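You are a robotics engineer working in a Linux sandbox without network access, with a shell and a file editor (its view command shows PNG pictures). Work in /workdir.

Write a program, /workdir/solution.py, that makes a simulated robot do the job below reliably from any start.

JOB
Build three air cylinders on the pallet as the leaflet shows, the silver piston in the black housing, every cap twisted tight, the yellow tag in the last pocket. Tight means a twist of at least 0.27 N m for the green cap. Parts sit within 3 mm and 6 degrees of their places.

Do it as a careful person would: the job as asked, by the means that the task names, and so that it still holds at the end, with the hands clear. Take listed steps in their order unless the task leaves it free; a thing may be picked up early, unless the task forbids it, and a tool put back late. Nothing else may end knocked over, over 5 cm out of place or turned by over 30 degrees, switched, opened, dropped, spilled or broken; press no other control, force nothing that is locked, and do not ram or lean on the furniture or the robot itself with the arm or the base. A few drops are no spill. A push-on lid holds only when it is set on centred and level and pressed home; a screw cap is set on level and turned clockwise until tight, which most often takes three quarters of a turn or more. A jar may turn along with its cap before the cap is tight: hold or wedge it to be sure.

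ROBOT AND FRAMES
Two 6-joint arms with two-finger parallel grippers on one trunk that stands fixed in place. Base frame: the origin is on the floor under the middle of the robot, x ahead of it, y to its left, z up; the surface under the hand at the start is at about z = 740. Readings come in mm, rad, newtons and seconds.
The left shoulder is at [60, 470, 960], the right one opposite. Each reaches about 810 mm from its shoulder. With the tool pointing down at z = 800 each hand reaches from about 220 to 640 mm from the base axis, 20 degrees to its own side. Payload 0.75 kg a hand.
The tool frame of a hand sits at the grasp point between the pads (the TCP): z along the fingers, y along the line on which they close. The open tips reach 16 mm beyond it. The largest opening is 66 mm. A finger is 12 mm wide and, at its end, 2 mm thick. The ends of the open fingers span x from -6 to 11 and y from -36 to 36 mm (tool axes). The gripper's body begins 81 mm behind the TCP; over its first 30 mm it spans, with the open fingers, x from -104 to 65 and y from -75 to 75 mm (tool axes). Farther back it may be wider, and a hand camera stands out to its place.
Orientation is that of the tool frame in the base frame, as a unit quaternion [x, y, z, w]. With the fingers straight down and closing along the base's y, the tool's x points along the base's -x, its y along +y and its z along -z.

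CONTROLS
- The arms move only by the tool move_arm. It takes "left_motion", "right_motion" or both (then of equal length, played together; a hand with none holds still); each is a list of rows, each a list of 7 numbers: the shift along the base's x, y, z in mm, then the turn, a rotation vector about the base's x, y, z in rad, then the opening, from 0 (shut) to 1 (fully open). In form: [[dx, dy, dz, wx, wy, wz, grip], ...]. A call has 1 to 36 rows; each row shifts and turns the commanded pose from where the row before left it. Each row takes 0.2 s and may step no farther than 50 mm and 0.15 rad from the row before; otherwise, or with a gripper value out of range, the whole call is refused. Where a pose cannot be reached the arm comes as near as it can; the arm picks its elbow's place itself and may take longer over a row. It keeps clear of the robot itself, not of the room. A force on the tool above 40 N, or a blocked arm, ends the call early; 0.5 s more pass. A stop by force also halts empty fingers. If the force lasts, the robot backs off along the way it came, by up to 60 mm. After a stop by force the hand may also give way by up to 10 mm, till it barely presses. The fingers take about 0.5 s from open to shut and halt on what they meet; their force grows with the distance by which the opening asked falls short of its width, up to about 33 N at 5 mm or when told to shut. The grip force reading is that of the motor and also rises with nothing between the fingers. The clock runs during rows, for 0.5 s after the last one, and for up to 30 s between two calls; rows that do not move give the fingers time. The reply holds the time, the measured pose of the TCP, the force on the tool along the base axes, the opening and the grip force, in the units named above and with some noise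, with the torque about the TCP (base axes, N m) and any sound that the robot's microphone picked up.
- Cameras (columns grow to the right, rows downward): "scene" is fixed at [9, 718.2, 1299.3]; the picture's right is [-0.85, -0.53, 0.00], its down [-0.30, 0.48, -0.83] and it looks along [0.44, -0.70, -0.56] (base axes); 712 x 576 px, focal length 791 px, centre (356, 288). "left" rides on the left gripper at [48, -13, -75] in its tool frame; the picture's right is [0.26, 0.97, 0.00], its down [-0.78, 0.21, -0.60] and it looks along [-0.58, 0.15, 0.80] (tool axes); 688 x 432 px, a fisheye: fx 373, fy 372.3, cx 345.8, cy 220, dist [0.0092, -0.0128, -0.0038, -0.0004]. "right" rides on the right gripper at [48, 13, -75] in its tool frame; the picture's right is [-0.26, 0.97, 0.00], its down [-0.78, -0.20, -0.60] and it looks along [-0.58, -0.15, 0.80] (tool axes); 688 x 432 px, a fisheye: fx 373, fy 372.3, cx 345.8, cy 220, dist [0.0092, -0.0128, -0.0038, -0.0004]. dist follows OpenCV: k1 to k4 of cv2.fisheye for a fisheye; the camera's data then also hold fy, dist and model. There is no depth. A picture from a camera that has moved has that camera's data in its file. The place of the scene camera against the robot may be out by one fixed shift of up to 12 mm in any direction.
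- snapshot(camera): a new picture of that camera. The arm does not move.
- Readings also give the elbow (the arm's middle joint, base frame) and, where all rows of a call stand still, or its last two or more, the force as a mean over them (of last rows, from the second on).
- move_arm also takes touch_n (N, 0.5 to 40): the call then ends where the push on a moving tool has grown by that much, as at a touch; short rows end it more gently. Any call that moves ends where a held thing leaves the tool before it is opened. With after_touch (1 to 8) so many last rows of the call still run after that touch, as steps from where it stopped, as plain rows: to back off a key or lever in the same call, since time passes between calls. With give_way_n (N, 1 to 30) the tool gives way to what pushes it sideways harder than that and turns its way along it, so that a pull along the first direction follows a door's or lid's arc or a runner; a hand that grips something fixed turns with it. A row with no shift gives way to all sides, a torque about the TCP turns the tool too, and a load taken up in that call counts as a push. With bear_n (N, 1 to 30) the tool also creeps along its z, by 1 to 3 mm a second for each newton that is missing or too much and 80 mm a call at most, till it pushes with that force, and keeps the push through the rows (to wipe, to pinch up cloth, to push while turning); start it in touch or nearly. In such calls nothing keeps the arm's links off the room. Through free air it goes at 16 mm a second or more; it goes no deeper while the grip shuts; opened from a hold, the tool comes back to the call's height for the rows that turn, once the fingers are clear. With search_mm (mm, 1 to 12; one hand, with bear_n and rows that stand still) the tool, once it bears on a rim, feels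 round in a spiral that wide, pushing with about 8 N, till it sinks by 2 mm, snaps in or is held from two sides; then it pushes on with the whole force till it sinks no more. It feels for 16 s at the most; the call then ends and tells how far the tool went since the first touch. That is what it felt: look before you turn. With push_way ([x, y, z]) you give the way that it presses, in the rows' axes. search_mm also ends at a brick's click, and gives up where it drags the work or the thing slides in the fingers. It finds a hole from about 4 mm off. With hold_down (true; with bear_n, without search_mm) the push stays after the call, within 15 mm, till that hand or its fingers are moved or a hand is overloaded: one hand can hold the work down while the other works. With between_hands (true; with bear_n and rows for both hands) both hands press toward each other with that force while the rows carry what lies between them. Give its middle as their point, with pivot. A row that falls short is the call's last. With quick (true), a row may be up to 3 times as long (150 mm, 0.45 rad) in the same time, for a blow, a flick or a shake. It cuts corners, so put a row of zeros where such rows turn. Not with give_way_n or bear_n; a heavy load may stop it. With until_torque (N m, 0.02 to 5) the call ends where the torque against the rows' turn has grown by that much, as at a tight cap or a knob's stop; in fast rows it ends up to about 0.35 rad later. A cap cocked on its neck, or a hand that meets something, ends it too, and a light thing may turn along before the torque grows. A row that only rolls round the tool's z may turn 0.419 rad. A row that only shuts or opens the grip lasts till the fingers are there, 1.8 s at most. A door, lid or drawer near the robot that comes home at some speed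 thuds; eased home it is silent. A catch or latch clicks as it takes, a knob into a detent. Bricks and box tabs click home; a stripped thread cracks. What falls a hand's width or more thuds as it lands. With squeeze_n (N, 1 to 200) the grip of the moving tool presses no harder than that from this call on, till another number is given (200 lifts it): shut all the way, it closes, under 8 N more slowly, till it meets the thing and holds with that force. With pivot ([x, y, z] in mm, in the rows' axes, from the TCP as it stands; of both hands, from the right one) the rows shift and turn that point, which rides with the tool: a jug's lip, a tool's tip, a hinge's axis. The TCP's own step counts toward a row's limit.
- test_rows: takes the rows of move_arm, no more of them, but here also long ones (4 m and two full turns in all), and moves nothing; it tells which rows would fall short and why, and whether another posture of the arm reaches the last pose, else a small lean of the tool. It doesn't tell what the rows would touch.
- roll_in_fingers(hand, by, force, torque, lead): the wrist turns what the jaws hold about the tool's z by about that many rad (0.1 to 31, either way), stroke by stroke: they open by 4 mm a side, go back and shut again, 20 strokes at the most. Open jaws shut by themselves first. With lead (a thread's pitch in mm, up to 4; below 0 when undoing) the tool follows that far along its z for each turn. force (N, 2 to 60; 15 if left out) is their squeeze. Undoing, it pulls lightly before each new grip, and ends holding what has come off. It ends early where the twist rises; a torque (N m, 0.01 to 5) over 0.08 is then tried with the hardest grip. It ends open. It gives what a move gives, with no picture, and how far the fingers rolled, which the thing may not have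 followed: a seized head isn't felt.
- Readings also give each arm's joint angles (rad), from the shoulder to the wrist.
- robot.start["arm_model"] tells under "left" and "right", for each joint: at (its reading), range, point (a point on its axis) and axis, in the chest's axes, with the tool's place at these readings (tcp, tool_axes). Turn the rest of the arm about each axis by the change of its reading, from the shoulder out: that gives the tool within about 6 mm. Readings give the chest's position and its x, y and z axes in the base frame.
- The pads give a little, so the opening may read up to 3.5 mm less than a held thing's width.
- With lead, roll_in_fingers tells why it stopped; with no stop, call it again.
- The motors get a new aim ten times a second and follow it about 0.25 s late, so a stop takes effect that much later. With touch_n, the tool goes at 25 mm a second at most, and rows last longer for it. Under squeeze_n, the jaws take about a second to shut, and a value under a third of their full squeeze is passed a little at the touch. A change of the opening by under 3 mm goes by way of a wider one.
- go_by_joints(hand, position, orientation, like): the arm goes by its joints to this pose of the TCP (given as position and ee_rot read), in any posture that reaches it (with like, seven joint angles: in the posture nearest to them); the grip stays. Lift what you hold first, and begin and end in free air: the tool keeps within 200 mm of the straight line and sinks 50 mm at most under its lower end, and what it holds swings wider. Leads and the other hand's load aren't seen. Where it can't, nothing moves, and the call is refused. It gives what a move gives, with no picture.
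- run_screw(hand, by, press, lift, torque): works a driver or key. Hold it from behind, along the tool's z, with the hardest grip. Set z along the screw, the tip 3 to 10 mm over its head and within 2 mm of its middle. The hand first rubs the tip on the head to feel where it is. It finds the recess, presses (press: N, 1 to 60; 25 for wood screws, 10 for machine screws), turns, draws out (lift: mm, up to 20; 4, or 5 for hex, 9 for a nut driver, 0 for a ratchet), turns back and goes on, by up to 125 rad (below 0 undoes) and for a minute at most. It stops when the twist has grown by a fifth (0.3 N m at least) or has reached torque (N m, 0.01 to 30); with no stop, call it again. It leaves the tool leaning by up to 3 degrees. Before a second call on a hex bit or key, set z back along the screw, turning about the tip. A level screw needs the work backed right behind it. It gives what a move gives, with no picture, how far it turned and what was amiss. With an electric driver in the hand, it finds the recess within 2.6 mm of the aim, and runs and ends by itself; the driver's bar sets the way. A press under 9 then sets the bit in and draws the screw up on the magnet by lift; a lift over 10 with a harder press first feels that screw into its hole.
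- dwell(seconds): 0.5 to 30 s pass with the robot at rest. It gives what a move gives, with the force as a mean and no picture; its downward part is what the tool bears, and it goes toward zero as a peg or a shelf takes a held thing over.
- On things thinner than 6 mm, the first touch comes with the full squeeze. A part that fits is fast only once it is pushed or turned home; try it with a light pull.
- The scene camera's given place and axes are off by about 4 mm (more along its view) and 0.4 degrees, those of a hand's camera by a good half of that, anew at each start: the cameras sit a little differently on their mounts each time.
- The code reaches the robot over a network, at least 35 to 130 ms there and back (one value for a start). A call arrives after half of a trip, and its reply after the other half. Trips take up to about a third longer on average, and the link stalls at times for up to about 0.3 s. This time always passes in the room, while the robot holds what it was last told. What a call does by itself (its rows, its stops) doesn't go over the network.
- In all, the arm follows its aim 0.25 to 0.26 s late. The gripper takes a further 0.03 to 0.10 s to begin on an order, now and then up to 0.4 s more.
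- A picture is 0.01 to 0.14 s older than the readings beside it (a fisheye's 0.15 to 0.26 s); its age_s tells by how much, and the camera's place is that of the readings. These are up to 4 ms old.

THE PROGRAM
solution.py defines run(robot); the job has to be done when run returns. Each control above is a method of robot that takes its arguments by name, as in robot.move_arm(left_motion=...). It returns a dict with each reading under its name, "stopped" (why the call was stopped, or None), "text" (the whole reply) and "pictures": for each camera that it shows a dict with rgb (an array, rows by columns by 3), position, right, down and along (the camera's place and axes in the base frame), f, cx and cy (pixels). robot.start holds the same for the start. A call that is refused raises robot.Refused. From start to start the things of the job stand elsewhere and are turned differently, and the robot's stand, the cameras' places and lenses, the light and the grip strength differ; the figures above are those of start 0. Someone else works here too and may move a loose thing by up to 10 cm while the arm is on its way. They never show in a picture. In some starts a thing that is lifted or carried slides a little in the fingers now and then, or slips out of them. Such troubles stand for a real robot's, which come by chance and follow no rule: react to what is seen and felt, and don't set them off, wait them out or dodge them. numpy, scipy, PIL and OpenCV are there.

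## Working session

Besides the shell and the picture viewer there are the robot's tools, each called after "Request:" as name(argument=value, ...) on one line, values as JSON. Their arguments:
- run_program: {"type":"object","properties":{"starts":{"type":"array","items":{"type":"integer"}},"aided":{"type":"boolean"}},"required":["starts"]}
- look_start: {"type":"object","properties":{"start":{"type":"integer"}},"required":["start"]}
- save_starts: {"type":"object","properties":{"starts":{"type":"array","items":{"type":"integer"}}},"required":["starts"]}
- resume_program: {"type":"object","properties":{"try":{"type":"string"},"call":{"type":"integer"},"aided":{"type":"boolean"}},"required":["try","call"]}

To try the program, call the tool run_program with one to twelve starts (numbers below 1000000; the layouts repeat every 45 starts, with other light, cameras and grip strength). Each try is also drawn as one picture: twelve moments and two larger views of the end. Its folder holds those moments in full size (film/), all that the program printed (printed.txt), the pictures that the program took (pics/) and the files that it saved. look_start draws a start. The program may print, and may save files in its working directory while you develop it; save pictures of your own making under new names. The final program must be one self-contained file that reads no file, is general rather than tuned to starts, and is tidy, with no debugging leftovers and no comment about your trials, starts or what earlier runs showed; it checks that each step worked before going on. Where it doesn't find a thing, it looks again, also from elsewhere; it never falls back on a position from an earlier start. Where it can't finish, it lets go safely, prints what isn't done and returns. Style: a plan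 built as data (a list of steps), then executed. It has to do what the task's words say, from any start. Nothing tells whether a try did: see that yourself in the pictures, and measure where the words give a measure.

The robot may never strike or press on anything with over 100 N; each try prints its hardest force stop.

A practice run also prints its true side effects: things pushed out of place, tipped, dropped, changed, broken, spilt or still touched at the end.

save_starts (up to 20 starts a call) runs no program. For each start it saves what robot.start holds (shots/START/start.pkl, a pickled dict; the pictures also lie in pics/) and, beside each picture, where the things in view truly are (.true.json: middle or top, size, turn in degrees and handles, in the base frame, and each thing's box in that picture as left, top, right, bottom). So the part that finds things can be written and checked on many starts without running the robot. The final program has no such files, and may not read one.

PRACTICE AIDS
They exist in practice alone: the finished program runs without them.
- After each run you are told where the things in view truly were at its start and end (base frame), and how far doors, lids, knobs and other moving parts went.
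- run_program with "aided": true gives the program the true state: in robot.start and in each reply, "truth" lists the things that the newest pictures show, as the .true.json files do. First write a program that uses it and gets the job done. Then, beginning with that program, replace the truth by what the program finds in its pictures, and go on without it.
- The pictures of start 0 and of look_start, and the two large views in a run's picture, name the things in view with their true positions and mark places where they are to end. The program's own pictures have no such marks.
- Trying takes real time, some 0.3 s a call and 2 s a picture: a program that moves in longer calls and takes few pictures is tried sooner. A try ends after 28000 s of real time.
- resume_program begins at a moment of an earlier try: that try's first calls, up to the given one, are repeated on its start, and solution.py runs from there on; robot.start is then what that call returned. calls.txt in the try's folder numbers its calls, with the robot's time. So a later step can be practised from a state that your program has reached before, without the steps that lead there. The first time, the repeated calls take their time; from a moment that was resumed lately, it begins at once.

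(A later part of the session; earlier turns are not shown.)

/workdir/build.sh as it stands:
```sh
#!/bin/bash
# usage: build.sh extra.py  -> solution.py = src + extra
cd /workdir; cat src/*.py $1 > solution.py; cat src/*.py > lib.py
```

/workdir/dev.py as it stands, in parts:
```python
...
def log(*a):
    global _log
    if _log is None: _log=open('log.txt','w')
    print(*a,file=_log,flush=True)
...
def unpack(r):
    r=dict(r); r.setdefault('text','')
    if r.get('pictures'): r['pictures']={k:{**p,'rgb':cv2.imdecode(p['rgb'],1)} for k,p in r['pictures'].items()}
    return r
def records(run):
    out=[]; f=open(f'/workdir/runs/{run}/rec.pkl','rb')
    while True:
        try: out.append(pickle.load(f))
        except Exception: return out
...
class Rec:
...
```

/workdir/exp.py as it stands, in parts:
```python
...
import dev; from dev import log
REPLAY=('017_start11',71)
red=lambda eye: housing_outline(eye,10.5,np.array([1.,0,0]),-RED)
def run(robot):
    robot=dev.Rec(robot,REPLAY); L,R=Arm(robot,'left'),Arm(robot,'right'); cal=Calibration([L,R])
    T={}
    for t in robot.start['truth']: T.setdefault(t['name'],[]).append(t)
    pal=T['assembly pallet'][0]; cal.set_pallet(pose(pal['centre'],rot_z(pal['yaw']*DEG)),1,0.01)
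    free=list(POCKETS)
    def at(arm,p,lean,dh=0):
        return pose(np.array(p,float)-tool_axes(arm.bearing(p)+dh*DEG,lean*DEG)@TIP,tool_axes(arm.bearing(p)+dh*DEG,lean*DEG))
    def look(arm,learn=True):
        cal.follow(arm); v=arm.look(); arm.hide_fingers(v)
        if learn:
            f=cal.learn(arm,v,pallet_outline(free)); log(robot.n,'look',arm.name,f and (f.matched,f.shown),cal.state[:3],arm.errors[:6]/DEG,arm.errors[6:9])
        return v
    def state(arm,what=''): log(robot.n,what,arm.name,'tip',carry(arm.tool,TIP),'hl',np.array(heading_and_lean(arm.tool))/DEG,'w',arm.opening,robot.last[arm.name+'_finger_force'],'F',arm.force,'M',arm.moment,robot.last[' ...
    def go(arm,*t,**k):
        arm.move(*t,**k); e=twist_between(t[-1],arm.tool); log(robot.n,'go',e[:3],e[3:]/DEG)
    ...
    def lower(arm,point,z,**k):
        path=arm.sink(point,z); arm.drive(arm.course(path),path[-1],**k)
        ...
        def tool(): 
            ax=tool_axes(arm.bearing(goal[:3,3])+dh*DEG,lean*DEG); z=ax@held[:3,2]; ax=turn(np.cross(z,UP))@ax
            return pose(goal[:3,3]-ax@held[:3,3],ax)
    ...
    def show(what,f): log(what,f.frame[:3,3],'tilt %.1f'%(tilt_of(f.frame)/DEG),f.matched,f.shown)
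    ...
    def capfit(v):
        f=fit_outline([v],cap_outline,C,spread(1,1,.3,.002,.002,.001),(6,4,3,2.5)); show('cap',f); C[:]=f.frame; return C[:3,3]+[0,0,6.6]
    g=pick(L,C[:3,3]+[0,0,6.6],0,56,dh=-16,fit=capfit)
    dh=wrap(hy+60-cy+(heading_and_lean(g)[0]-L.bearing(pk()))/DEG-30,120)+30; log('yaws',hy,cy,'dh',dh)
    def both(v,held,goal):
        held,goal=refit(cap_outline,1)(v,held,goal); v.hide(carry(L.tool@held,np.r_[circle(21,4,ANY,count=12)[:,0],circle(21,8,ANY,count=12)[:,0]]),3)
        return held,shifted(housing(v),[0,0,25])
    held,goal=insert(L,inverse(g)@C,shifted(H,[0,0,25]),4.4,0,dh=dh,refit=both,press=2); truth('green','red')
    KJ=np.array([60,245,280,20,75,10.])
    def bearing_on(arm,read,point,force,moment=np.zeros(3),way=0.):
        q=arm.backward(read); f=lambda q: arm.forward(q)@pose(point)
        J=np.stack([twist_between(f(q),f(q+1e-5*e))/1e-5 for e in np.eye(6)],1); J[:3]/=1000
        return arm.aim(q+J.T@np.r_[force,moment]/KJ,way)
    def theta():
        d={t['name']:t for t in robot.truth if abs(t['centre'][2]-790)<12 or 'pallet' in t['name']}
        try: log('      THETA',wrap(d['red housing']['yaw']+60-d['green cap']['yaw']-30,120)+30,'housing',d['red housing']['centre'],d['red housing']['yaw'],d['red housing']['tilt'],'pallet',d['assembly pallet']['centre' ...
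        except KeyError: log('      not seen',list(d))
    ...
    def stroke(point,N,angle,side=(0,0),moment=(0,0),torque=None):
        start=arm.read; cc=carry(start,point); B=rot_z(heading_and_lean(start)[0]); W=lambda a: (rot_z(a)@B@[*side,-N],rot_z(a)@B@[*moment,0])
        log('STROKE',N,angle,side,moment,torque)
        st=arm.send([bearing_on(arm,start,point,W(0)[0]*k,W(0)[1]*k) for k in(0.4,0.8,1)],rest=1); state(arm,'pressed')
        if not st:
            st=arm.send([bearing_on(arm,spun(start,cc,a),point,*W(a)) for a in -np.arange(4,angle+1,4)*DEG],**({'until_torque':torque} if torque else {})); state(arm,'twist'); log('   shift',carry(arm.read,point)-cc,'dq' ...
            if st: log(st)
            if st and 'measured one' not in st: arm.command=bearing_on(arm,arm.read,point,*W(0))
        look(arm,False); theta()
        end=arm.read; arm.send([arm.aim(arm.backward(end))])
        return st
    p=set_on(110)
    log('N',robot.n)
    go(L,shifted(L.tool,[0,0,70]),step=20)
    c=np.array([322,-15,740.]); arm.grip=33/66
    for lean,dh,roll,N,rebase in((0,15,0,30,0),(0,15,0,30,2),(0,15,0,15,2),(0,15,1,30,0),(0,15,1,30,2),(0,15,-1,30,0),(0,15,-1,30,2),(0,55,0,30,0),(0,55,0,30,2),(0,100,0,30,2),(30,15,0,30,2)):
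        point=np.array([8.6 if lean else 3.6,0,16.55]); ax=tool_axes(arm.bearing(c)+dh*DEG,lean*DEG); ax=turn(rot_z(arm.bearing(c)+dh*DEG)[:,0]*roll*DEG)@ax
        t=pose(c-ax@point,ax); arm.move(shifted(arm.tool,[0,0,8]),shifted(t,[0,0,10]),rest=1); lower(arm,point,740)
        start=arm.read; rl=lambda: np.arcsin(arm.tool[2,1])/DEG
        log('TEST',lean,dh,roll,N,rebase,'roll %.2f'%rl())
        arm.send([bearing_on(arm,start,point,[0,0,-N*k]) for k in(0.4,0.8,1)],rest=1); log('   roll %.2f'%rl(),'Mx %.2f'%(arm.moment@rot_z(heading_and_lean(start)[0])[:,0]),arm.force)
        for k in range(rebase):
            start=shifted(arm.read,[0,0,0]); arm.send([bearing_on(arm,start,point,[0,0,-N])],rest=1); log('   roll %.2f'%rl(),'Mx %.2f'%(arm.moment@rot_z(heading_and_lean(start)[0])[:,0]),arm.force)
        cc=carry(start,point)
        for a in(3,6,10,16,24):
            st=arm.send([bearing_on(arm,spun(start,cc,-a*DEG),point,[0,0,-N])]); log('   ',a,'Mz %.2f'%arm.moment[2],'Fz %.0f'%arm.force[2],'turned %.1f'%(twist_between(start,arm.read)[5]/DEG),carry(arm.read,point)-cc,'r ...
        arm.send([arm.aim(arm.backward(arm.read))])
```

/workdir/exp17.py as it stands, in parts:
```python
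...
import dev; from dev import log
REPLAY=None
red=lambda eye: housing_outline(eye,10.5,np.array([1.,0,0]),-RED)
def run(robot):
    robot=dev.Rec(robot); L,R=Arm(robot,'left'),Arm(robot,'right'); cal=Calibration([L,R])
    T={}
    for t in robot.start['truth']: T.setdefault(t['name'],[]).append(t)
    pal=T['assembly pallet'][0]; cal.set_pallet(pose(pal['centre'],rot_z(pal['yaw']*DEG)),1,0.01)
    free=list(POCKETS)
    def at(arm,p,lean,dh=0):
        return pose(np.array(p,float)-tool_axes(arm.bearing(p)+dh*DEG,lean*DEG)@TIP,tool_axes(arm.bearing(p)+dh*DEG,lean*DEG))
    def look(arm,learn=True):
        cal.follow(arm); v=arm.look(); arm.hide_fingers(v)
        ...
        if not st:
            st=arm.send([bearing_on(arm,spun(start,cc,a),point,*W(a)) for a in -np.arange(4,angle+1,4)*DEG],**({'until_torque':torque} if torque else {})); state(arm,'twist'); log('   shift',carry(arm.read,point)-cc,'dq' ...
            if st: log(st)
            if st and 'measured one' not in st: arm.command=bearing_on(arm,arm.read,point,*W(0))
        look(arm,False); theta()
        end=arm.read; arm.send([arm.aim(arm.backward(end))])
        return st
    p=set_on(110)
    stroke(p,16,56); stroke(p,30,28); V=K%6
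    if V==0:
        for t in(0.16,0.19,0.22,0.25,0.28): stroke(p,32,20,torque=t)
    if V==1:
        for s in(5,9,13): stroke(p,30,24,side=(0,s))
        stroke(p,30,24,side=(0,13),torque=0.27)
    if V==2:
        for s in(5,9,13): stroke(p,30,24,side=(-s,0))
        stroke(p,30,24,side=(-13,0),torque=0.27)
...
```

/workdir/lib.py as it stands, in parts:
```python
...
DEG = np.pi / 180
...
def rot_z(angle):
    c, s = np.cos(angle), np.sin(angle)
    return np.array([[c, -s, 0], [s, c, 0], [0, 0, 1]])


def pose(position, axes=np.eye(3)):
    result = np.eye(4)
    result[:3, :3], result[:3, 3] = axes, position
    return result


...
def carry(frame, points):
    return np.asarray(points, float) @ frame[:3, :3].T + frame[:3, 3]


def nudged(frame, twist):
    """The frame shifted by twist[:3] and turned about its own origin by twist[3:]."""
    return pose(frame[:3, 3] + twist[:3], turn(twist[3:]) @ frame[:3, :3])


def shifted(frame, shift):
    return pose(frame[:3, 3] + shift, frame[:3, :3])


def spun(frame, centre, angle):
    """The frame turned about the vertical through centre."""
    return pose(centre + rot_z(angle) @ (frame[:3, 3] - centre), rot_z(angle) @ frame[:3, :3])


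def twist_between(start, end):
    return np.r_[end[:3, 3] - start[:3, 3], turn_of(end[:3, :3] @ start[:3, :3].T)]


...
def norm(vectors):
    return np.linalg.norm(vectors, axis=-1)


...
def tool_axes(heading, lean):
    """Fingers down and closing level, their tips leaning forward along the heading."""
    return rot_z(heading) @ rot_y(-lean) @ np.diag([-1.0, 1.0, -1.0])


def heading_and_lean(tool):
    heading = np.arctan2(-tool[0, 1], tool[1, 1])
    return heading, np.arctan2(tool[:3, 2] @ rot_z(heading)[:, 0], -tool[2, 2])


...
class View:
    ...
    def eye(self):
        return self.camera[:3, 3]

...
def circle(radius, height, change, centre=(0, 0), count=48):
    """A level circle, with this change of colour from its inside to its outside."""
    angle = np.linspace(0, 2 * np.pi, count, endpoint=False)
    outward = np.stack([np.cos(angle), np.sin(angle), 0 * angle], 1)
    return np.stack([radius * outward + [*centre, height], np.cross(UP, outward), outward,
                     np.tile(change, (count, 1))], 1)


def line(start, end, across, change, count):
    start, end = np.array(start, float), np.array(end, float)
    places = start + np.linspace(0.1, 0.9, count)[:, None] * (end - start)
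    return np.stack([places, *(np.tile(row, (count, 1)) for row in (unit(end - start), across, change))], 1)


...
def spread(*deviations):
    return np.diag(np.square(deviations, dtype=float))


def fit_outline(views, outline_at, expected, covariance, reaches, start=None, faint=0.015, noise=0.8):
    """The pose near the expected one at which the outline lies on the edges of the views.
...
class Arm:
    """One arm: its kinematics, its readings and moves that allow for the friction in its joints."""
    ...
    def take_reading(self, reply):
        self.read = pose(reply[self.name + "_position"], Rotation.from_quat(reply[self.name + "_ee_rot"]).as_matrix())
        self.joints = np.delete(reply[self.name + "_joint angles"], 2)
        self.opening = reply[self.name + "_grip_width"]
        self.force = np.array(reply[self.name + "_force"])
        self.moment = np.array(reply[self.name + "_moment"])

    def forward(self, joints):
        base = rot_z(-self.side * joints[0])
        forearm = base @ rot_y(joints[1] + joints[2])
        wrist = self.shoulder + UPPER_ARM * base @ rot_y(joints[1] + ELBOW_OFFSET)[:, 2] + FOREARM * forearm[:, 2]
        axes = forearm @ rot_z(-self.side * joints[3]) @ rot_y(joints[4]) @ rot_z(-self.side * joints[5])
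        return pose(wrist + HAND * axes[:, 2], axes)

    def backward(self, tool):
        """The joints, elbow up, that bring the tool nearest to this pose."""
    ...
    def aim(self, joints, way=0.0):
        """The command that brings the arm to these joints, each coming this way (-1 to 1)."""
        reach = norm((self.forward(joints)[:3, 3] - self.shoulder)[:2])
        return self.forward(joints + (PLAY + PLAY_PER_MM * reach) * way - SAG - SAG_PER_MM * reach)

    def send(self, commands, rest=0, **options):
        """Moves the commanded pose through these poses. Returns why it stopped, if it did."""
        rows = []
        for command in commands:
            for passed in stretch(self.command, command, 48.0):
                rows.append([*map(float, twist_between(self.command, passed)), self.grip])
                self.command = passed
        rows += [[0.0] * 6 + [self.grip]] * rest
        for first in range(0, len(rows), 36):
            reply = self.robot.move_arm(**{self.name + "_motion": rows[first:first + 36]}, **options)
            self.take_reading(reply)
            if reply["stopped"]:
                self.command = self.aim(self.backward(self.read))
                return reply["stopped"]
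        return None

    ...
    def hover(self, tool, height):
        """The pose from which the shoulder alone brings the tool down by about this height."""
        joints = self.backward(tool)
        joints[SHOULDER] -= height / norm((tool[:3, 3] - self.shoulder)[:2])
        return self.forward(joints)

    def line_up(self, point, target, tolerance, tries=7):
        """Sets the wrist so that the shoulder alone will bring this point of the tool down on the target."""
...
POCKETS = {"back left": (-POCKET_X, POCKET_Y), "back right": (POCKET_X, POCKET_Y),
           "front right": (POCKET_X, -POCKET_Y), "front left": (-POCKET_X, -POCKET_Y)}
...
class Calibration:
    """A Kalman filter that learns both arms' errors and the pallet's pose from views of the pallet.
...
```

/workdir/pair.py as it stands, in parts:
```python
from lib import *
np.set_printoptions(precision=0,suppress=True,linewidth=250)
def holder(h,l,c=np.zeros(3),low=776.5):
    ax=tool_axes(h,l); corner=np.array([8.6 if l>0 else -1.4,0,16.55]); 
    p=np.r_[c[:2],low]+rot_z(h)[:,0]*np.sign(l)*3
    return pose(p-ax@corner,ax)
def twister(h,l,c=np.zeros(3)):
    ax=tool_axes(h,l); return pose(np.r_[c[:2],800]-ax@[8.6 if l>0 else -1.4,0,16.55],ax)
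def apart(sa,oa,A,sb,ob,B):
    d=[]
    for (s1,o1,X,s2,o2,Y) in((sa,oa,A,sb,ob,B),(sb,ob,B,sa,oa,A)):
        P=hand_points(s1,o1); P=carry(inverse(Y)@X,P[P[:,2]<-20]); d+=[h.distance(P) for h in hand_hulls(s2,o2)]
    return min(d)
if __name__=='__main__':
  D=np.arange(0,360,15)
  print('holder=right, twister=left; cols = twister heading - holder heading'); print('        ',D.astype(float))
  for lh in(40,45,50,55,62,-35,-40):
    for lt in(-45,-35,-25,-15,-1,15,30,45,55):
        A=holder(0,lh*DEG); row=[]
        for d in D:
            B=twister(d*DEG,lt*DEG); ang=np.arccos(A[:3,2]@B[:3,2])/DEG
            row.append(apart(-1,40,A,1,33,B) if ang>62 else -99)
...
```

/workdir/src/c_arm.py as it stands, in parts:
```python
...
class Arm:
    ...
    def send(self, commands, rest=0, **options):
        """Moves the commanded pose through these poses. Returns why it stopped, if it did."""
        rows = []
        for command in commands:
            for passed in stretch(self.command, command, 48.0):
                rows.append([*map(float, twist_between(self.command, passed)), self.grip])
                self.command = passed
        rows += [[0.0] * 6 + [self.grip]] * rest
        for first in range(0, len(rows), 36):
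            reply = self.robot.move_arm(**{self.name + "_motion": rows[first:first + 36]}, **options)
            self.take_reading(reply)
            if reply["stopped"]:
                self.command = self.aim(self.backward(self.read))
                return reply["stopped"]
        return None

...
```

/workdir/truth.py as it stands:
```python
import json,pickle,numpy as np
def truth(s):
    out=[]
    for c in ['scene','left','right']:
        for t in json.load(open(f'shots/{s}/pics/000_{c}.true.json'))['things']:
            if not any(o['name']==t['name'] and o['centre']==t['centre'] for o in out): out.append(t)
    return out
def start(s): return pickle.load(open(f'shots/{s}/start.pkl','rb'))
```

```bash
cd /workdir && cat > pair2.py <<'E'
from pair import *
from truth import truth
def presser(h,l,c=np.zeros(3),off=13):
    ax=tool_axes(h,l); return pose(np.r_[c[:2],800]-rot_z(h)[:,0]*off*np.sign(l)-ax@[8.6 if l>0 else -1.4,0,16.55],ax)
if __name__=='__main__':
  D=np.arange(0,181,10)
  print('presser=right, twister=left; cols = twister heading - presser heading'); print('         ',' '.join('%4d'%d for d in D))
  for lh in(35,45,50,55,60,65,-40):
    for lt in(-45,-35,-25,25,35,45,55,60):
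        A=presser(0,lh*DEG); row=[]
        for d in D:
            B=twister(-d*DEG if lt*lh>0 else d*DEG,lt*DEG); ang=np.arccos(A[:3,2]@B[:3,2])/DEG
            row.append(apart(-1,0,A,1,33,B) if ang>58 else -99)
        if max(row)>5: print('%4d %4d'%(lh,lt),' '.join('%4d'%r if r>-99 else '   .' for r in row))
  out=[]
  for s in range(45):
    p=[t for t in truth(s) if t['name']=='assembly pallet'][0]; F=pose(p['centre'],rot_z(p['yaw']*DEG)); row=[]
    for n in list(POCKETS)[:3]:
        c=carry(F,[*POCKETS[n],0]); d=[norm(c[:2]-[60,470*k]) for k in(1,-1)]; b=[np.arctan2(c[1]-470*k,c[0]-60)/DEG for k in(1,-1)]
        row+=[min(d),max(d),b[1]-b[0]]
    out.append(row)
  out=np.array(out); print(np.sort(out[:,[1,4,7]].max(1))); print(np.sort(out[:,[0,3,6]].min(1))); print(np.sort(out[:,[2,5,8]].min(1)))
E
python3 pair2.py
```

```text
presser=right, twister=left; cols = twister heading - presser heading
             0   10   20   30   40   50   60   70   80   90  100  110  120  130  140  150  160  170  180
  35  -45   24   20   17   13   12    8    5    3   -6    .    .    .    .    .    .    .    .    .    .
  35  -35   18   15   12    8    6    3    0    .    .    .    .    .    .    .    .    .    .    .    .
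  35  -25    7    9    5    .    .    .    .    .    .    .    .    .    .    .    .    .    .    .    .
  35   55    .    .    .    .    .    .    .    .    .   -7    0   -1   -2   -2   -1    0    2    4    8
  35   60    .    .    .    .    .    .    .    .   -8   -2    2    7    8    8    8    8   12   14   18
  45  -45   29   25   22   18   15   12    9    4   -1  -10    .    .    .    .    .    .    .    .    .
  45  -35   23   20   17   13   10    6    2    0   -9    .    .    .    .    .    .    .    .    .    .
  45  -25   18   15   10    7    4    0   -3    .    .    .    .    .    .    .    .    .    .    .    .
  45   45    .    .    .    .    .    .    .    .    .  -13  -10   -8   -7   -6   -3   -1    1    3    7
  45   55    .    .    .    .    .    .    .    .   -9   -6    0    5    8   11   13   17   21   25   29
  45   60    .    .    .    .    .    .    .    .  -10   -1    3    8   12   16   19   22   26   30   33
  50  -45   33   28   23   20   17   14   10    5    1   -7    .    .    .    .    .    .    .    .    .
  50  -35   27   22   19   15   11    7    4    0   -5  -11    .    .    .    .    .    .    .    .    .
  50  -25   21   17   14   10    6    2   -1   -5   -8    .    .    .    .    .    .    .    .    .    .
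  50   45    .    .    .    .    .    .    .    .    .   -9   -3    0    2    4    6    9   10   14   17
  50   55    .    .    .    .    .    .    .    .   -9   -5    1    6   11   16   19   23   26   30   34
  50   60    .    .    .    .    .    .    .    .  -10    0    4    8   13   17   22   25   28   33   37
  55  -45   34   30   25   22   18   15   11    6    1   -4   -9    .    .    .    .    .    .    .    .
  55  -35   29   25   20   17   14    9    5    1   -3   -7    .    .    .    .    .    .    .    .    .
  55  -25   24   19   15   12    7    4    0   -1   -4   -7    .    .    .    .    .    .    .    .    .
  55   35    .    .    .    .    .    .    .    .    .   -6   -3    0    1    1    1    1    2    5    8
  55   45    .    .    .    .    .    .    .    .  -10   -4    0    1    6   11   15   16   21   25   29
  55   55    .    .    .    .    .    .    .    .   -9   -2    2    7   12   17   21   24   28   32   37
  55   60    .    .    .    .    .    .    .  -11  -10    0    5    9   14   18   22   27   30   34   37
  60  -45   36   31   27   24   20   16   12    7    2   -2   -7    .    .    .    .    .    .    .    .
  60  -35   31   27   23   18   15   11    7    3    0   -3   -8    .    .    .    .    .    .    .    .
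  60  -25   26   22   18   14   10    6    3    1    0   -4   -8    .    .    .    .    .    .    .    .
  60   35    .    .    .    .    .    .    .    .   -8   -3    0    2    3    7   10   10   11   14   18
  60   45    .    .    .    .    .    .    .    .   -7   -2    1    4    8   13   18   22   25   30   33
  60   55    .    .    .    .    .    .    .  -11   -7    0    3    8   13   17   22   25   30   34   38
  60   60    .    .    .    .    .    .    .  -11   -6    1    5   10   15   19   23   26   30   34   36
  65  -45   37   33   28   25   22   18   13    8    4    0   -4  -11    .    .    .    .    .    .    .
  65  -35   33   29   25   21   17   13    9    6    2    0   -5  -10    .    .    .    .    .    .    .
  65  -25   28   24   20   17   13    9    5    5    2    0   -4   -7    .    .    .    .    .    .    .
  65   25    .    .    .    .    .    .    .   -8   -4    0    2    4    5    5    7    4    4    6    9
  65   35    .    .    .    .    .    .    .  -10   -5    0    2    6    7    9   15   19   21   24   27
  65   45    .    .    .    .    .    .    .  -10   -4    0    4    7   10   15   20   24   27   32   36
  65   55    .    .    .    .    .    .    .  -10   -2    1    6   10   13   18   23   26   30   34   36
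  65   60    .    .    .    .    .    .    .  -10   -1    2    8   11   16   20   23   27   30   34   37
 -40  -45    .    .    .    .    .    .    .    .    .    .   -3    2    8   12   15   19   22   26   26
 -40  -35    .    .    .    .    .    .    .    .    .    .    .   -7   -1    5   10   12   13   13   12
 -40   25   11   11    8    3    0   -4    .    .    .    .    .    .    .    .    .    .    .    .    .
 -40   35   21   18   14   10    5    1   -2   -5    .    .    .    .    .    .    .    .    .    .    .
 -40   45   26   24   20   16   11    7    3   -1   -6    .    .    .    .    .    .    .    .    .    .
 -40   55   33   30   25   20   18   14    9    4    0   -7    .    .    .    .    .    .    .    .    .
 -40   60   34   32   27   23   20   16   12    7    3   -1  -10    .    .    .    .    .    .    .    .
[664. 664. 664. 672. 672. 675. 675. 675. 678. 679. 685. 688. 688. 689. 690. 690. 690. 691. 692. 693. 695. 698. 699. 711. 713. 715. 718. 722. 729. 734. 735. 739. 740. 741. 745. 746. 747. 750. 757. 758. 770. 777. 785. 788. 843.]
[411. 444. 448. 448. 464. 465. 470. 483. 488. 491. 499. 499. 500. 501. 506. 508. 508. 511. 512. 515. 521. 522. 527. 534. 535. 536. 536. 536. 538. 538. 538. 540. 545. 549. 552. 552. 554. 554. 555. 562. 564. 573. 574. 587. 597.]
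[ 83.  86.  88.  88.  88.  89.  90.  90.  90.  91.  91.  93.  93.  93.  94.  94.  94.  95.  95.  95.  95.  95.  96.  96.  96.  96.  96.  97.  97.  97.  97.  97.  97.  98.  98.  98.  98.  98.  98.  99.  99. 101. 102. 104. 104.]
```

```bash
cd /workdir && python3 - <<'E'
s=open('exp17.py').read()
s=s.replace("REPLAY=None","REPLAY=('017_start11',71)").replace("dev.Rec(robot)","dev.Rec(robot,REPLAY)")
i=s.index("    stroke(p,16,56)")
s=s[:i]+'''    log('N',robot.n)
    P=np.array([8.6,0,16.55])
    def set_tips(arm,h,lean,opening,off=0,first=False):
        nonlocal c
        ax=tool_axes(h*DEG,lean*DEG); arm.grip=opening/66; o=-off*rot_z(h*DEG)[:,0]
        up=shifted(arm.tool,[0,0,max(0,812-carry(arm.tool,P)[2])])
        go(arm,up,*([pose(c+o+[0,0,70]-ax@P,ax)] if first else []),pose(c+o+[0,0,25]-ax@P,ax),rest=1); v=look(arm,False)
        f=fit_outline([v],cap_outline,pose(c-[0,0,8]),spread(3,3,.3,.002,.002,.001),(14,9,6,4,3,2.5)); show('cap',f); c=f.frame[:3,3]+[0,0,8]
        go(arm,arm.hover(pose(c+o-ax@P,ax),6),step=8); n=robot.n; log('line up',arm.line_up(P,c+o,1.2,3),robot.n-n); lower(arm,P,c[2]); log('error',carry(arm.tool,P)-c-o)
    def stroke(arm,N,angle,T,wig):
        start=arm.read; cc=carry(start,P); log('STROKE',N,angle,T,wig)
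        st=arm.send([bearing_on(arm,start,P,[0,0,-N*k]) for k in(0.4,0.8,1)],rest=1); state(arm,'pressed'); log('   tau6 %.2f'%(arm.moment@arm.read[:3,2]))
        cmds=[]
        for k,a in enumerate(-np.linspace(0,angle,int(angle/2)+1)[1:]*DEG):
            cmds.append(bearing_on(arm,spun(start,cc,a),P,[0,0,-N],[0,0,-T*min(1,(k+1)/3)])@pose([0,0,0],rot_z(wig*DEG*np.sin(k*np.pi/2))))
        st=st or arm.send(cmds); state(arm,'twist'); log('   tau6 %.2f'%(arm.moment@arm.read[:3,2]),'shift',carry(arm.read,P)-cc,'dq',1000*(arm.backward(arm.command)-arm.backward(arm.read)),st)
        arm.send([arm.aim(arm.backward(arm.read))]); look(arm,False); theta()
    set_tips(L,-5,40,31,first=True); stroke(L,18,70,0.1,0)
    go(L,shifted(L.tool,[0,0,20]),step=10); ax=tool_axes(-62*DEG,53*DEG); go(L,pose(c+[-30,60,40]-ax@P,ax))
    go(R,shifted(pose(c,tool_axes(60*DEG,53*DEG)),[-50,-70,100]))
    set_tips(R,60,53,0,13); r0=R.read
    for wig in(0,0,1,1):
        set_tips(L,-62,53,31)
        R.send([bearing_on(R,r0,P,[0,0,-28*k]) for k in(0.4,0.8,1)],rest=2); state(R,'presser')
        stroke(L,28,22,0.3,wig); R.take_reading(robot.last); state(R,'presser'); robot.snapshot(camera='scene')
        r0=R.read; R.send([bearing_on(R,r0,P,[0,0,-3])]); r0=R.read
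    go(L,shifted(L.tool,[0,0,30]),step=10); go(L,shifted(L.tool,[-30,60,30])); go(R,shifted(R.tool,[0,0,40]),step=10); look(R,False); theta()
'''
open('exp.py','w').write(s)
E
./build.sh exp.py
```

```text
(no output)
```

Request:
resume_program(try="017_start11", call=71, aided=true)

```text
start 11: the program ran to its end; ended at 196 s after 76 calls; force stops 3, the hardest at 40 N; side effects: none; picture: runs/022_start11/film.png
truly, at the start (base frame, mm): assembly pallet middle [430.0, 10.0, 757.0], turned -90.0 degrees; red housing middle [329.0, -8.0, 752.0], turned 13.0 degrees; black piston middle [387.0, -200.0, 750.0], turned 124.0 degrees; bronze spring middle [541.0, 112.0, 748.0], turned 105.0 degrees; black housing middle [229.0, -65.0, 752.0], turned -88.0 degrees; silver piston middle [456.0, -130.0, 764.0], turned 48.0 degrees; bronze spring middle [562.0, -35.0, 748.0], turned 103.0 degrees; silver housing middle [265.0, 58.0, 752.0], turned -74.0 degrees; black piston middle [525.0, -48.0, 750.0], turned -96.0 degrees; bronze spring middle [306.0, 112.0, 748.0], turned 174.0 degrees; yellow data tag middle [253.0, 171.0, 749.0], turned -92.0 degrees; green cap middle [329.0, 176.0, 765.0], turned -86.0 degrees; green cap middle [401.0, 181.0, 765.0], turned -86.0 degrees; green cap middle [473.0, 187.0, 765.0], turned -86.0 degrees; cap holder middle [401.0, 181.0, 752.0], turned -86.0 degrees; red t-shirt middle [483.0, 368.0, 764.0]
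truly, at the end (base frame, mm): assembly pallet middle [430.0, 10.0, 757.0], turned -90.0 degrees; red housing middle [466.0, 69.0, 783.0], turned 9.0 degrees; bronze spring middle [541.0, 112.0, 748.0], turned 105.0 degrees; black housing middle [229.0, -65.0, 752.0], turned -88.0 degrees; silver piston middle [456.0, -130.0, 764.0], turned 48.0 degrees; bronze spring middle [562.0, -35.0, 748.0], turned 103.0 degrees; silver housing middle [265.0, 58.0, 752.0], turned -74.0 degrees; bronze spring middle [306.0, 112.0, 748.0], turned 174.0 degrees; yellow data tag middle [253.0, 171.0, 749.0], turned -92.0 degrees; green cap middle [466.0, 69.0, 796.0], turned -109.0 degrees; green cap middle [401.0, 181.0, 765.0], turned -86.0 degrees; green cap middle [473.0, 187.0, 765.0], turned -86.0 degrees; cap holder middle [401.0, 181.0, 752.0], turned -86.0 degrees; red t-shirt middle [483.0, 368.0, 764.0]; piston holder middle [406.0, -139.0, 750.0], turned -92.0 degrees; leaflet middle [740.0, 48.0, 873.0], turned -95.0 degrees
```

```bash
cd /workdir && sed -n '/^N 71/,$p' runs/022_start11/log.txt | grep -v ' go ' | cut -c1-190
```

```text
N 71
cap [466.62  69.32 792.16] tilt 0.0 73 76
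line up True 1
error [ 1.39 -1.31  2.02]
STROKE 18 70 0.1 0
77 pressed left tip [470.58  69.28 805.11] hl [-4.1  39.38] w 31.6 0.0 F [ 2.1  1.1 19.3] M [ 0.   -0.11 -0.24] None
   tau6 0.19
78 twist left tip [463.62  63.33 805.11] hl [-77.78  39.63] w 31.6 0.4 F [-3.7  1.3 18.6] M [-0.08 -0.12  0.23] None
   tau6 -0.12 shift [-3.01  3.47 -2.3 ] dq [ -6.2   28.84  -1.97 -16.95  17.55  -9.11] None
      THETA 56.0 housing [464.0, 70.0, 784.0] 12.0 1 pallet [430.0, 10.0, 757.0] -90.0
cap [465.71  69.87 792.  ] tilt 0.1 70 76
line up False 3
error [0.52 0.82 1.84]
cap [464.75  68.12 792.55] tilt 0.1 64 76
line up False 3
error [-3.46 -6.38  1.64]
98 presser right tip [465.14  59.1  804.91] hl [62.09 52.93] w 0.1 25.5 F [ 0.  -2.5 24.3] M [0.42 0.18 0.24] None
STROKE 28 22 0.3 0
99 pressed left tip [458.65  58.6  804.19] hl [-69.02  54.65] w 31.6 0.7 F [-2.2  1.1 32.1] M [-0.29 -0.57  0.02] None
   tau6 0.32
100 twist left tip [456.97  62.86 804.26] hl [-87.65  52.72] w 31.5 0.7 F [ 7.  -3.7  1.2] M [-0.06 -0.02 -0.21] stopped in row 10 (left hand): the force on the tool passed its limit at 40 N
   tau6 0.14 shift [-2.78  4.03 -2.49] dq [ -0.   -22.38 -10.     0.     0.     0.  ] stopped in row 10 (left hand): the force on the tool passed its limit at 40 N (the readings are from aft
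      THETA 55.0 housing [464.0, 69.0, 783.0] 11.0 0 pallet [430.0, 10.0, 757.0] -90.0
102 presser right tip [464.36  59.47 805.87] hl [62.24 52.81] w 0.1 25.4 F [-0.6 -1.2  1.4] M [0.06 0.09 0.  ] None
cap [464.38  68.21 792.47] tilt 0.0 72 76
line up False 3
error [1.27 0.16 2.  ]
112 presser right tip [482.47  78.39 848.01] hl [62.22 57.75] w 0.1 26.0 F [0.4 0.7 1.9] M [-0.12 -0.19 -0.19] None
STROKE 28 22 0.3 0
113 pressed left tip [466.5   66.52 805.44] hl [-61.2  52.9] w 31.5 0.0 F [-2.1 -0.4 30.6] M [-0.47 -0.22  0.05] None
   tau6 -0.06
114 twist left tip [459.38  71.69 803.51] hl [-87.76  49.75] w 32.3 1.5 F [-10.    5.5  34.1] M [-0.19 -0.61  0.28] None
   tau6 0.26 shift [-4.47  6.37 -3.29] dq [ -5.65  63.75  12.88 -28.01   3.78  34.79] None
      THETA 56.0 housing [464.0, 70.0, 784.0] 10.0 1 pallet [430.0, 10.0, 757.0] -90.0
116 presser right tip [482.22  77.47 845.97] hl [62.37 57.54] w 0.1 25.4 F [-0.6 -0.8  2.1] M [-0.11 -0.14 -0.11] None
cap [464.92  68.62 792.54] tilt 0.0 73 76
line up True 1
error [-0.15 -1.12  1.45]
124 presser right tip [501.26  99.79 880.08] hl [62.86 61.91] w 0.1 26.1 F [1.9 1.1 2.2] M [-0.07  0.01  0.15] None
STROKE 28 22 0.3 1
125 pressed left tip [465.52  66.02 805.59] hl [-61.74  52.71] w 31.5 0.2 F [-2.  -0.7 28.6] M [-0.47 -0.02  0.05] None
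   tau6 -0.19
126 twist left tip [460.96  67.54 804.59] hl [-86.92  50.59] w 31.6 0.5 F [ 4.7 -3.9  0.7] M [ 0.04 -0.07 -0.05] stopped in row 11 (left hand): the force on the tool passed its limit at 40 N
   tau6 0.09 shift [-2.1   3.05 -1.8 ] dq [  0.   -22.37 -10.    -0.     0.     0.  ] stopped in row 11 (left hand): the force on the tool passed its limit at 40 N (the readings are from aft
      THETA 56.0 housing [466.0, 69.0, 783.0] 12.0 1 pallet [430.0, 10.0, 757.0] -90.0
128 presser right tip [501.17  98.84 878.13] hl [62.97 61.66] w 0.1 25.7 F [ 0.4 -0.1  1.1] M [-0.03 -0.12 -0.02] None
cap [465.7   67.41 792.58] tilt 0.0 72 76
line up True 2
error [ 0.11 -1.44  1.71]
137 presser right tip [518.48 129.99 932.42] hl [64.36 67.35] w 0.1 25.7 F [-1.2 -1.6  1.6] M [ 0.11 -0.06 -0.23] None
STROKE 28 22 0.3 1
138 pressed left tip [466.87  65.26 805.3 ] hl [-62.18  52.81] w 31.7 0.1 F [-1.6  0.5 29.9] M [-0.56 -0.05 -0.22] None
   tau6 -0.04
139 twist left tip [460.85  67.11 804.61] hl [-89.39  50.17] w 31.6 0.8 F [ 3.5 -3.3  1.2] M [-0.05  0.03 -0.21] stopped in row 11 (left hand): the force on the tool passed its limit at 40 N
   tau6 0.11 shift [-3.03  4.11 -2.06] dq [ -0.  -22.4 -10.   -0.    0.    0. ] stopped in row 11 (left hand): the force on the tool passed its limit at 40 N (the readings are from after the
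      THETA 58.0 housing [466.0, 69.0, 783.0] 9.0 0 pallet [430.0, 10.0, 757.0] -90.0
141 presser right tip [518.45 129.72 931.28] hl [64.62 67.38] w 0.1 25.7 F [ 3.2  2.7 -0.6] M [-0.05 -0.04  0.04] None
      THETA 58.0 housing [466.0, 69.0, 783.0] 9.0 0 pallet [430.0, 10.0, 757.0] -90.0
```

```bash
cd /workdir && cat > stiff.py <<'E'
from lib import *
import dev,sys
class Fake: pass
def series(run):
    R=dev.records(run); f=Fake(); f.start=dev.unpack(R[0][2]); arms={n:Arm(f,n) for n in('left','right')}; out=[]
    for i,(n,k,r) in enumerate(R[1:],1):
        if 'left_position' not in r: continue
        for a in arms.values():
            a.take_reading(r)
            for row in k.get(a.name+'_motion',[]) if n=='move_arm' else []: a.command=nudged(a.command,np.array(row[:6]))
            if r.get('stopped') and 'measured' in r['stopped']: a.command=a.aim(a.backward(a.read))
            q=a.backward(a.read); J=np.stack([twist_between(a.forward(q),a.forward(q+1e-5*e))/1e-5 for e in np.eye(6)],1); J[:3]/=1000
            if n=='move_arm' and a.name+'_motion' in k: out.append((i,a.name,q,a.backward(a.command)-q,-J.T@np.r_[a.force,a.moment],a.force,a.moment))
    return out
if __name__=='__main__':
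    S=sum([series(r) for r in sys.argv[1:]],[])
    im=np.full((640,1200,3),255,np.uint8)
    for j in range(6):
        x=np.array([s[3][j] for s in S])*1000; y=np.array([s[4][j] for s in S]); ox,oy=(j%3)*400,(j//3)*320
        X=np.percentile(abs(x),99.7)*1.1; Y=np.percentile(abs(y),99.7)*1.1
        for a,b,s in zip(x,y,S): cv2.circle(im,(int(ox+200+190*a/X),int(oy+160-150*b/Y)),2,(0,0,255) if s[1]=='left' else (255,0,0),-1)
        cv2.line(im,(ox,oy+160),(ox+400,oy+160),(0,0,0)); cv2.line(im,(ox+200,oy),(ox+200,oy+320),(0,0,0)); cv2.putText(im,'J%d X=%.0f Y=%.2f'%(j+1,X,Y),(ox+5,oy+20),0,0.55,(0,0,0))
        print(j,np.polyfit(x/1000,y,1))
    cv2.imwrite('v/a.png',im)
E
python3 stiff.py 020_start11 021_start11 022_start11 016_start11 016_start56 016_start101
```

```text
0 [41.1   0.06]
1 [232.96   5.51]
2 [190.79   1.99]
3 [ 0.02 -0.03]
4 [45.6  -0.06]
5 [4.38 0.  ]
```

View /workdir/v/a.png

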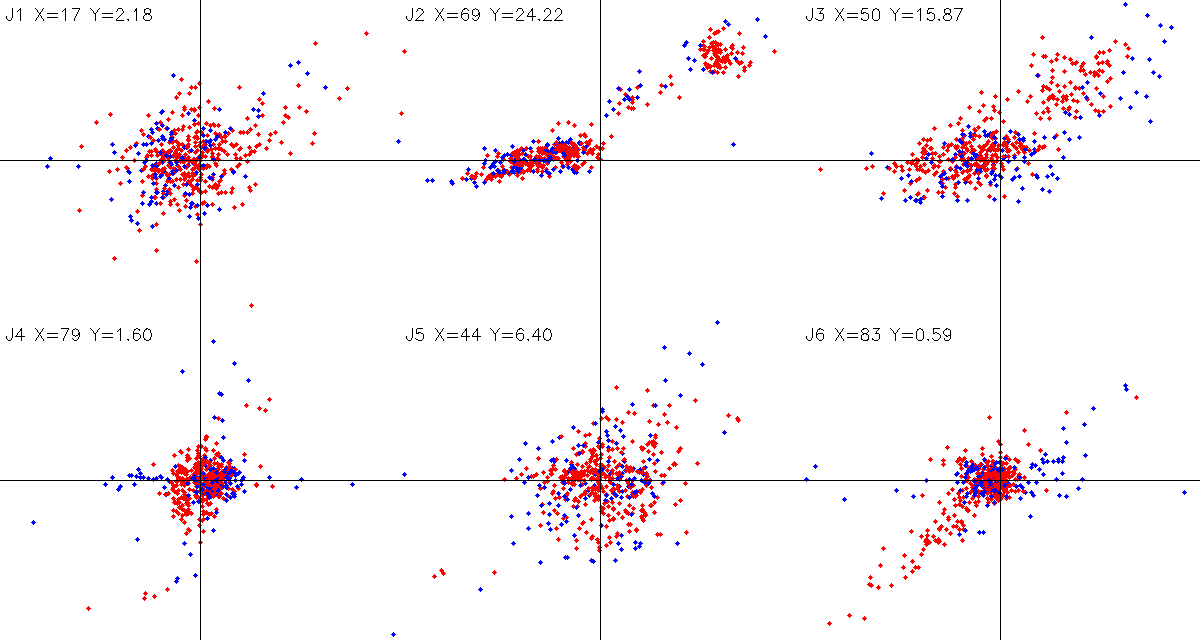

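```bash
cd /workdir && python3 - <<'E'
s=open('src/c_arm.py').read()
s=s.replace('''            self.take_reading(reply)
            if reply["stopped"]:
                self.command = self.aim(self.backward(self.read))
                return reply["stopped"]
''','''            for arm in (self, self.other):
                arm.take_reading(reply)
                if reply["stopped"]:
                    arm.command = arm.aim(arm.backward(arm.read))
            if reply["stopped"]:
                return reply["stopped"]
''')
open('src/c_arm.py','w').write(s)
s=open('exp.py').read()
s=s.replace("cal=Calibration([L,R])","cal=Calibration([L,R]); L.other,R.other=R,L").replace("[60,245,280,20,75,10.]","[60,245,280,40,100,10.]")
i=s.index("    def stroke(arm,N,angle,T,wig)")
s=s[:i]+'''    def stroke(arm,N,angle,T,step):
        start=arm.read; cc=carry(start,P); log('STROKE',N,angle,T,step)
        st=arm.send([bearing_on(arm,start,P,[0,0,-N*k]) for k in(0.4,0.8,1)],rest=1); state(arm,'pressed')
        before=start; lean=heading_and_lean(start)[1]
        for a in -np.arange(0,angle+1,step)*DEG:
            if st: break
            want=spun(start,cc,a); q=arm.backward(bearing_on(arm,want,P,[0,0,-N],[0,0,-T]))
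            q[5]=arm.backward(arm.read)[5]+arm.backward(want)[5]-arm.backward(before)[5]-arm.side*T*np.cos(lean)/10; before=want
            st=arm.send([arm.forward(q)]); B=rot_z(heading_and_lean(arm.read)[0])
            log('   %3.0f'%(a/DEG),'hl',np.array(heading_and_lean(arm.tool))/DEG,'roll %.2f'%(np.arcsin(arm.tool[2,1])/DEG),'tau6 %.2f'%(arm.moment@arm.read[:3,2]),'F',arm.force@B,'M',arm.moment@B,'shift',(carry(arm.read,P)-cc)@B,'dq',np.round(1000*(arm.backward(arm.command)-arm.backward(arm.read))),st or '')
        arm.send([arm.aim(arm.backward(arm.read))]); look(arm,False); theta()
    set_tips(L,-5,40,31,first=True); stroke(L,18,72,0.08,12)
    go(L,shifted(L.tool,[0,0,20]),step=10); ax=tool_axes(-62*DEG,53*DEG); go(L,pose(c+[-30,60,40]-ax@P,ax))
    go(R,shifted(pose(c,tool_axes(60*DEG,53*DEG)),[-50,-70,100]))
    set_tips(R,60,53,0,13)
    for T in(0.25,0.35,0.35):
        set_tips(L,-62,53,31); r0=R.read
        R.send([bearing_on(R,r0,P,[0,0,-28*k]) for k in(0.4,0.8,1)],rest=2); state(R,'presser')
        stroke(L,28,21,T,3); state(R,'presser'); robot.snapshot(camera='scene')
        R.send([bearing_on(R,R.read,P,[0,0,-3])])
    go(L,shifted(L.tool,[0,0,30]),step=10); go(L,shifted(L.tool,[-30,60,30])); go(R,shifted(R.tool,[0,0,40]),step=10); look(R,False); theta()
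'''
open('exp.py','w').write(s)
E
./build.sh exp.py
```

```text
(no output)
```

Request:
resume_program(try="017_start11", call=71, aided=true)

```text
start 11: the program ran to its end; ended at 186 s after 86 calls; force stops 0; side effects: none; picture: runs/023_start11/film.png
truly, at the start (base frame, mm): assembly pallet middle [430.0, 10.0, 757.0], turned -90.0 degrees; red housing middle [329.0, -8.0, 752.0], turned 13.0 degrees; black piston middle [387.0, -200.0, 750.0], turned 124.0 degrees; bronze spring middle [541.0, 112.0, 748.0], turned 105.0 degrees; black housing middle [229.0, -65.0, 752.0], turned -88.0 degrees; silver piston middle [456.0, -130.0, 764.0], turned 48.0 degrees; bronze spring middle [562.0, -35.0, 748.0], turned 103.0 degrees; silver housing middle [265.0, 58.0, 752.0], turned -74.0 degrees; black piston middle [525.0, -48.0, 750.0], turned -96.0 degrees; bronze spring middle [306.0, 112.0, 748.0], turned 174.0 degrees; yellow data tag middle [253.0, 171.0, 749.0], turned -92.0 degrees; green cap middle [329.0, 176.0, 765.0], turned -86.0 degrees; green cap middle [401.0, 181.0, 765.0], turned -86.0 degrees; green cap middle [473.0, 187.0, 765.0], turned -86.0 degrees; cap holder middle [401.0, 181.0, 752.0], turned -86.0 degrees; red t-shirt middle [483.0, 368.0, 764.0]
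truly, at the end (base frame, mm): assembly pallet middle [431.0, 9.0, 757.0], turned -90.0 degrees; red housing middle [467.0, 68.0, 783.0], turned 7.0 degrees; bronze spring middle [541.0, 112.0, 748.0], turned 105.0 degrees; black housing middle [229.0, -65.0, 752.0], turned -88.0 degrees; silver piston middle [456.0, -130.0, 764.0], turned 48.0 degrees; bronze spring middle [562.0, -35.0, 748.0], turned 103.0 degrees; silver housing middle [265.0, 58.0, 752.0], turned -74.0 degrees; black piston middle [525.0, -48.0, 750.0], turned -96.0 degrees; bronze spring middle [306.0, 112.0, 748.0], turned 174.0 degrees; yellow data tag middle [253.0, 171.0, 749.0], turned -92.0 degrees; green cap middle [467.0, 68.0, 796.0], turned -109.0 degrees; green cap middle [401.0, 181.0, 765.0], turned -86.0 degrees; green cap middle [473.0, 187.0, 765.0], turned -86.0 degrees; cap holder middle [401.0, 181.0, 752.0], turned -86.0 degrees; piston holder middle [406.0, -139.0, 750.0], turned -92.0 degrees; red t-shirt middle [483.0, 368.0, 764.0]
```

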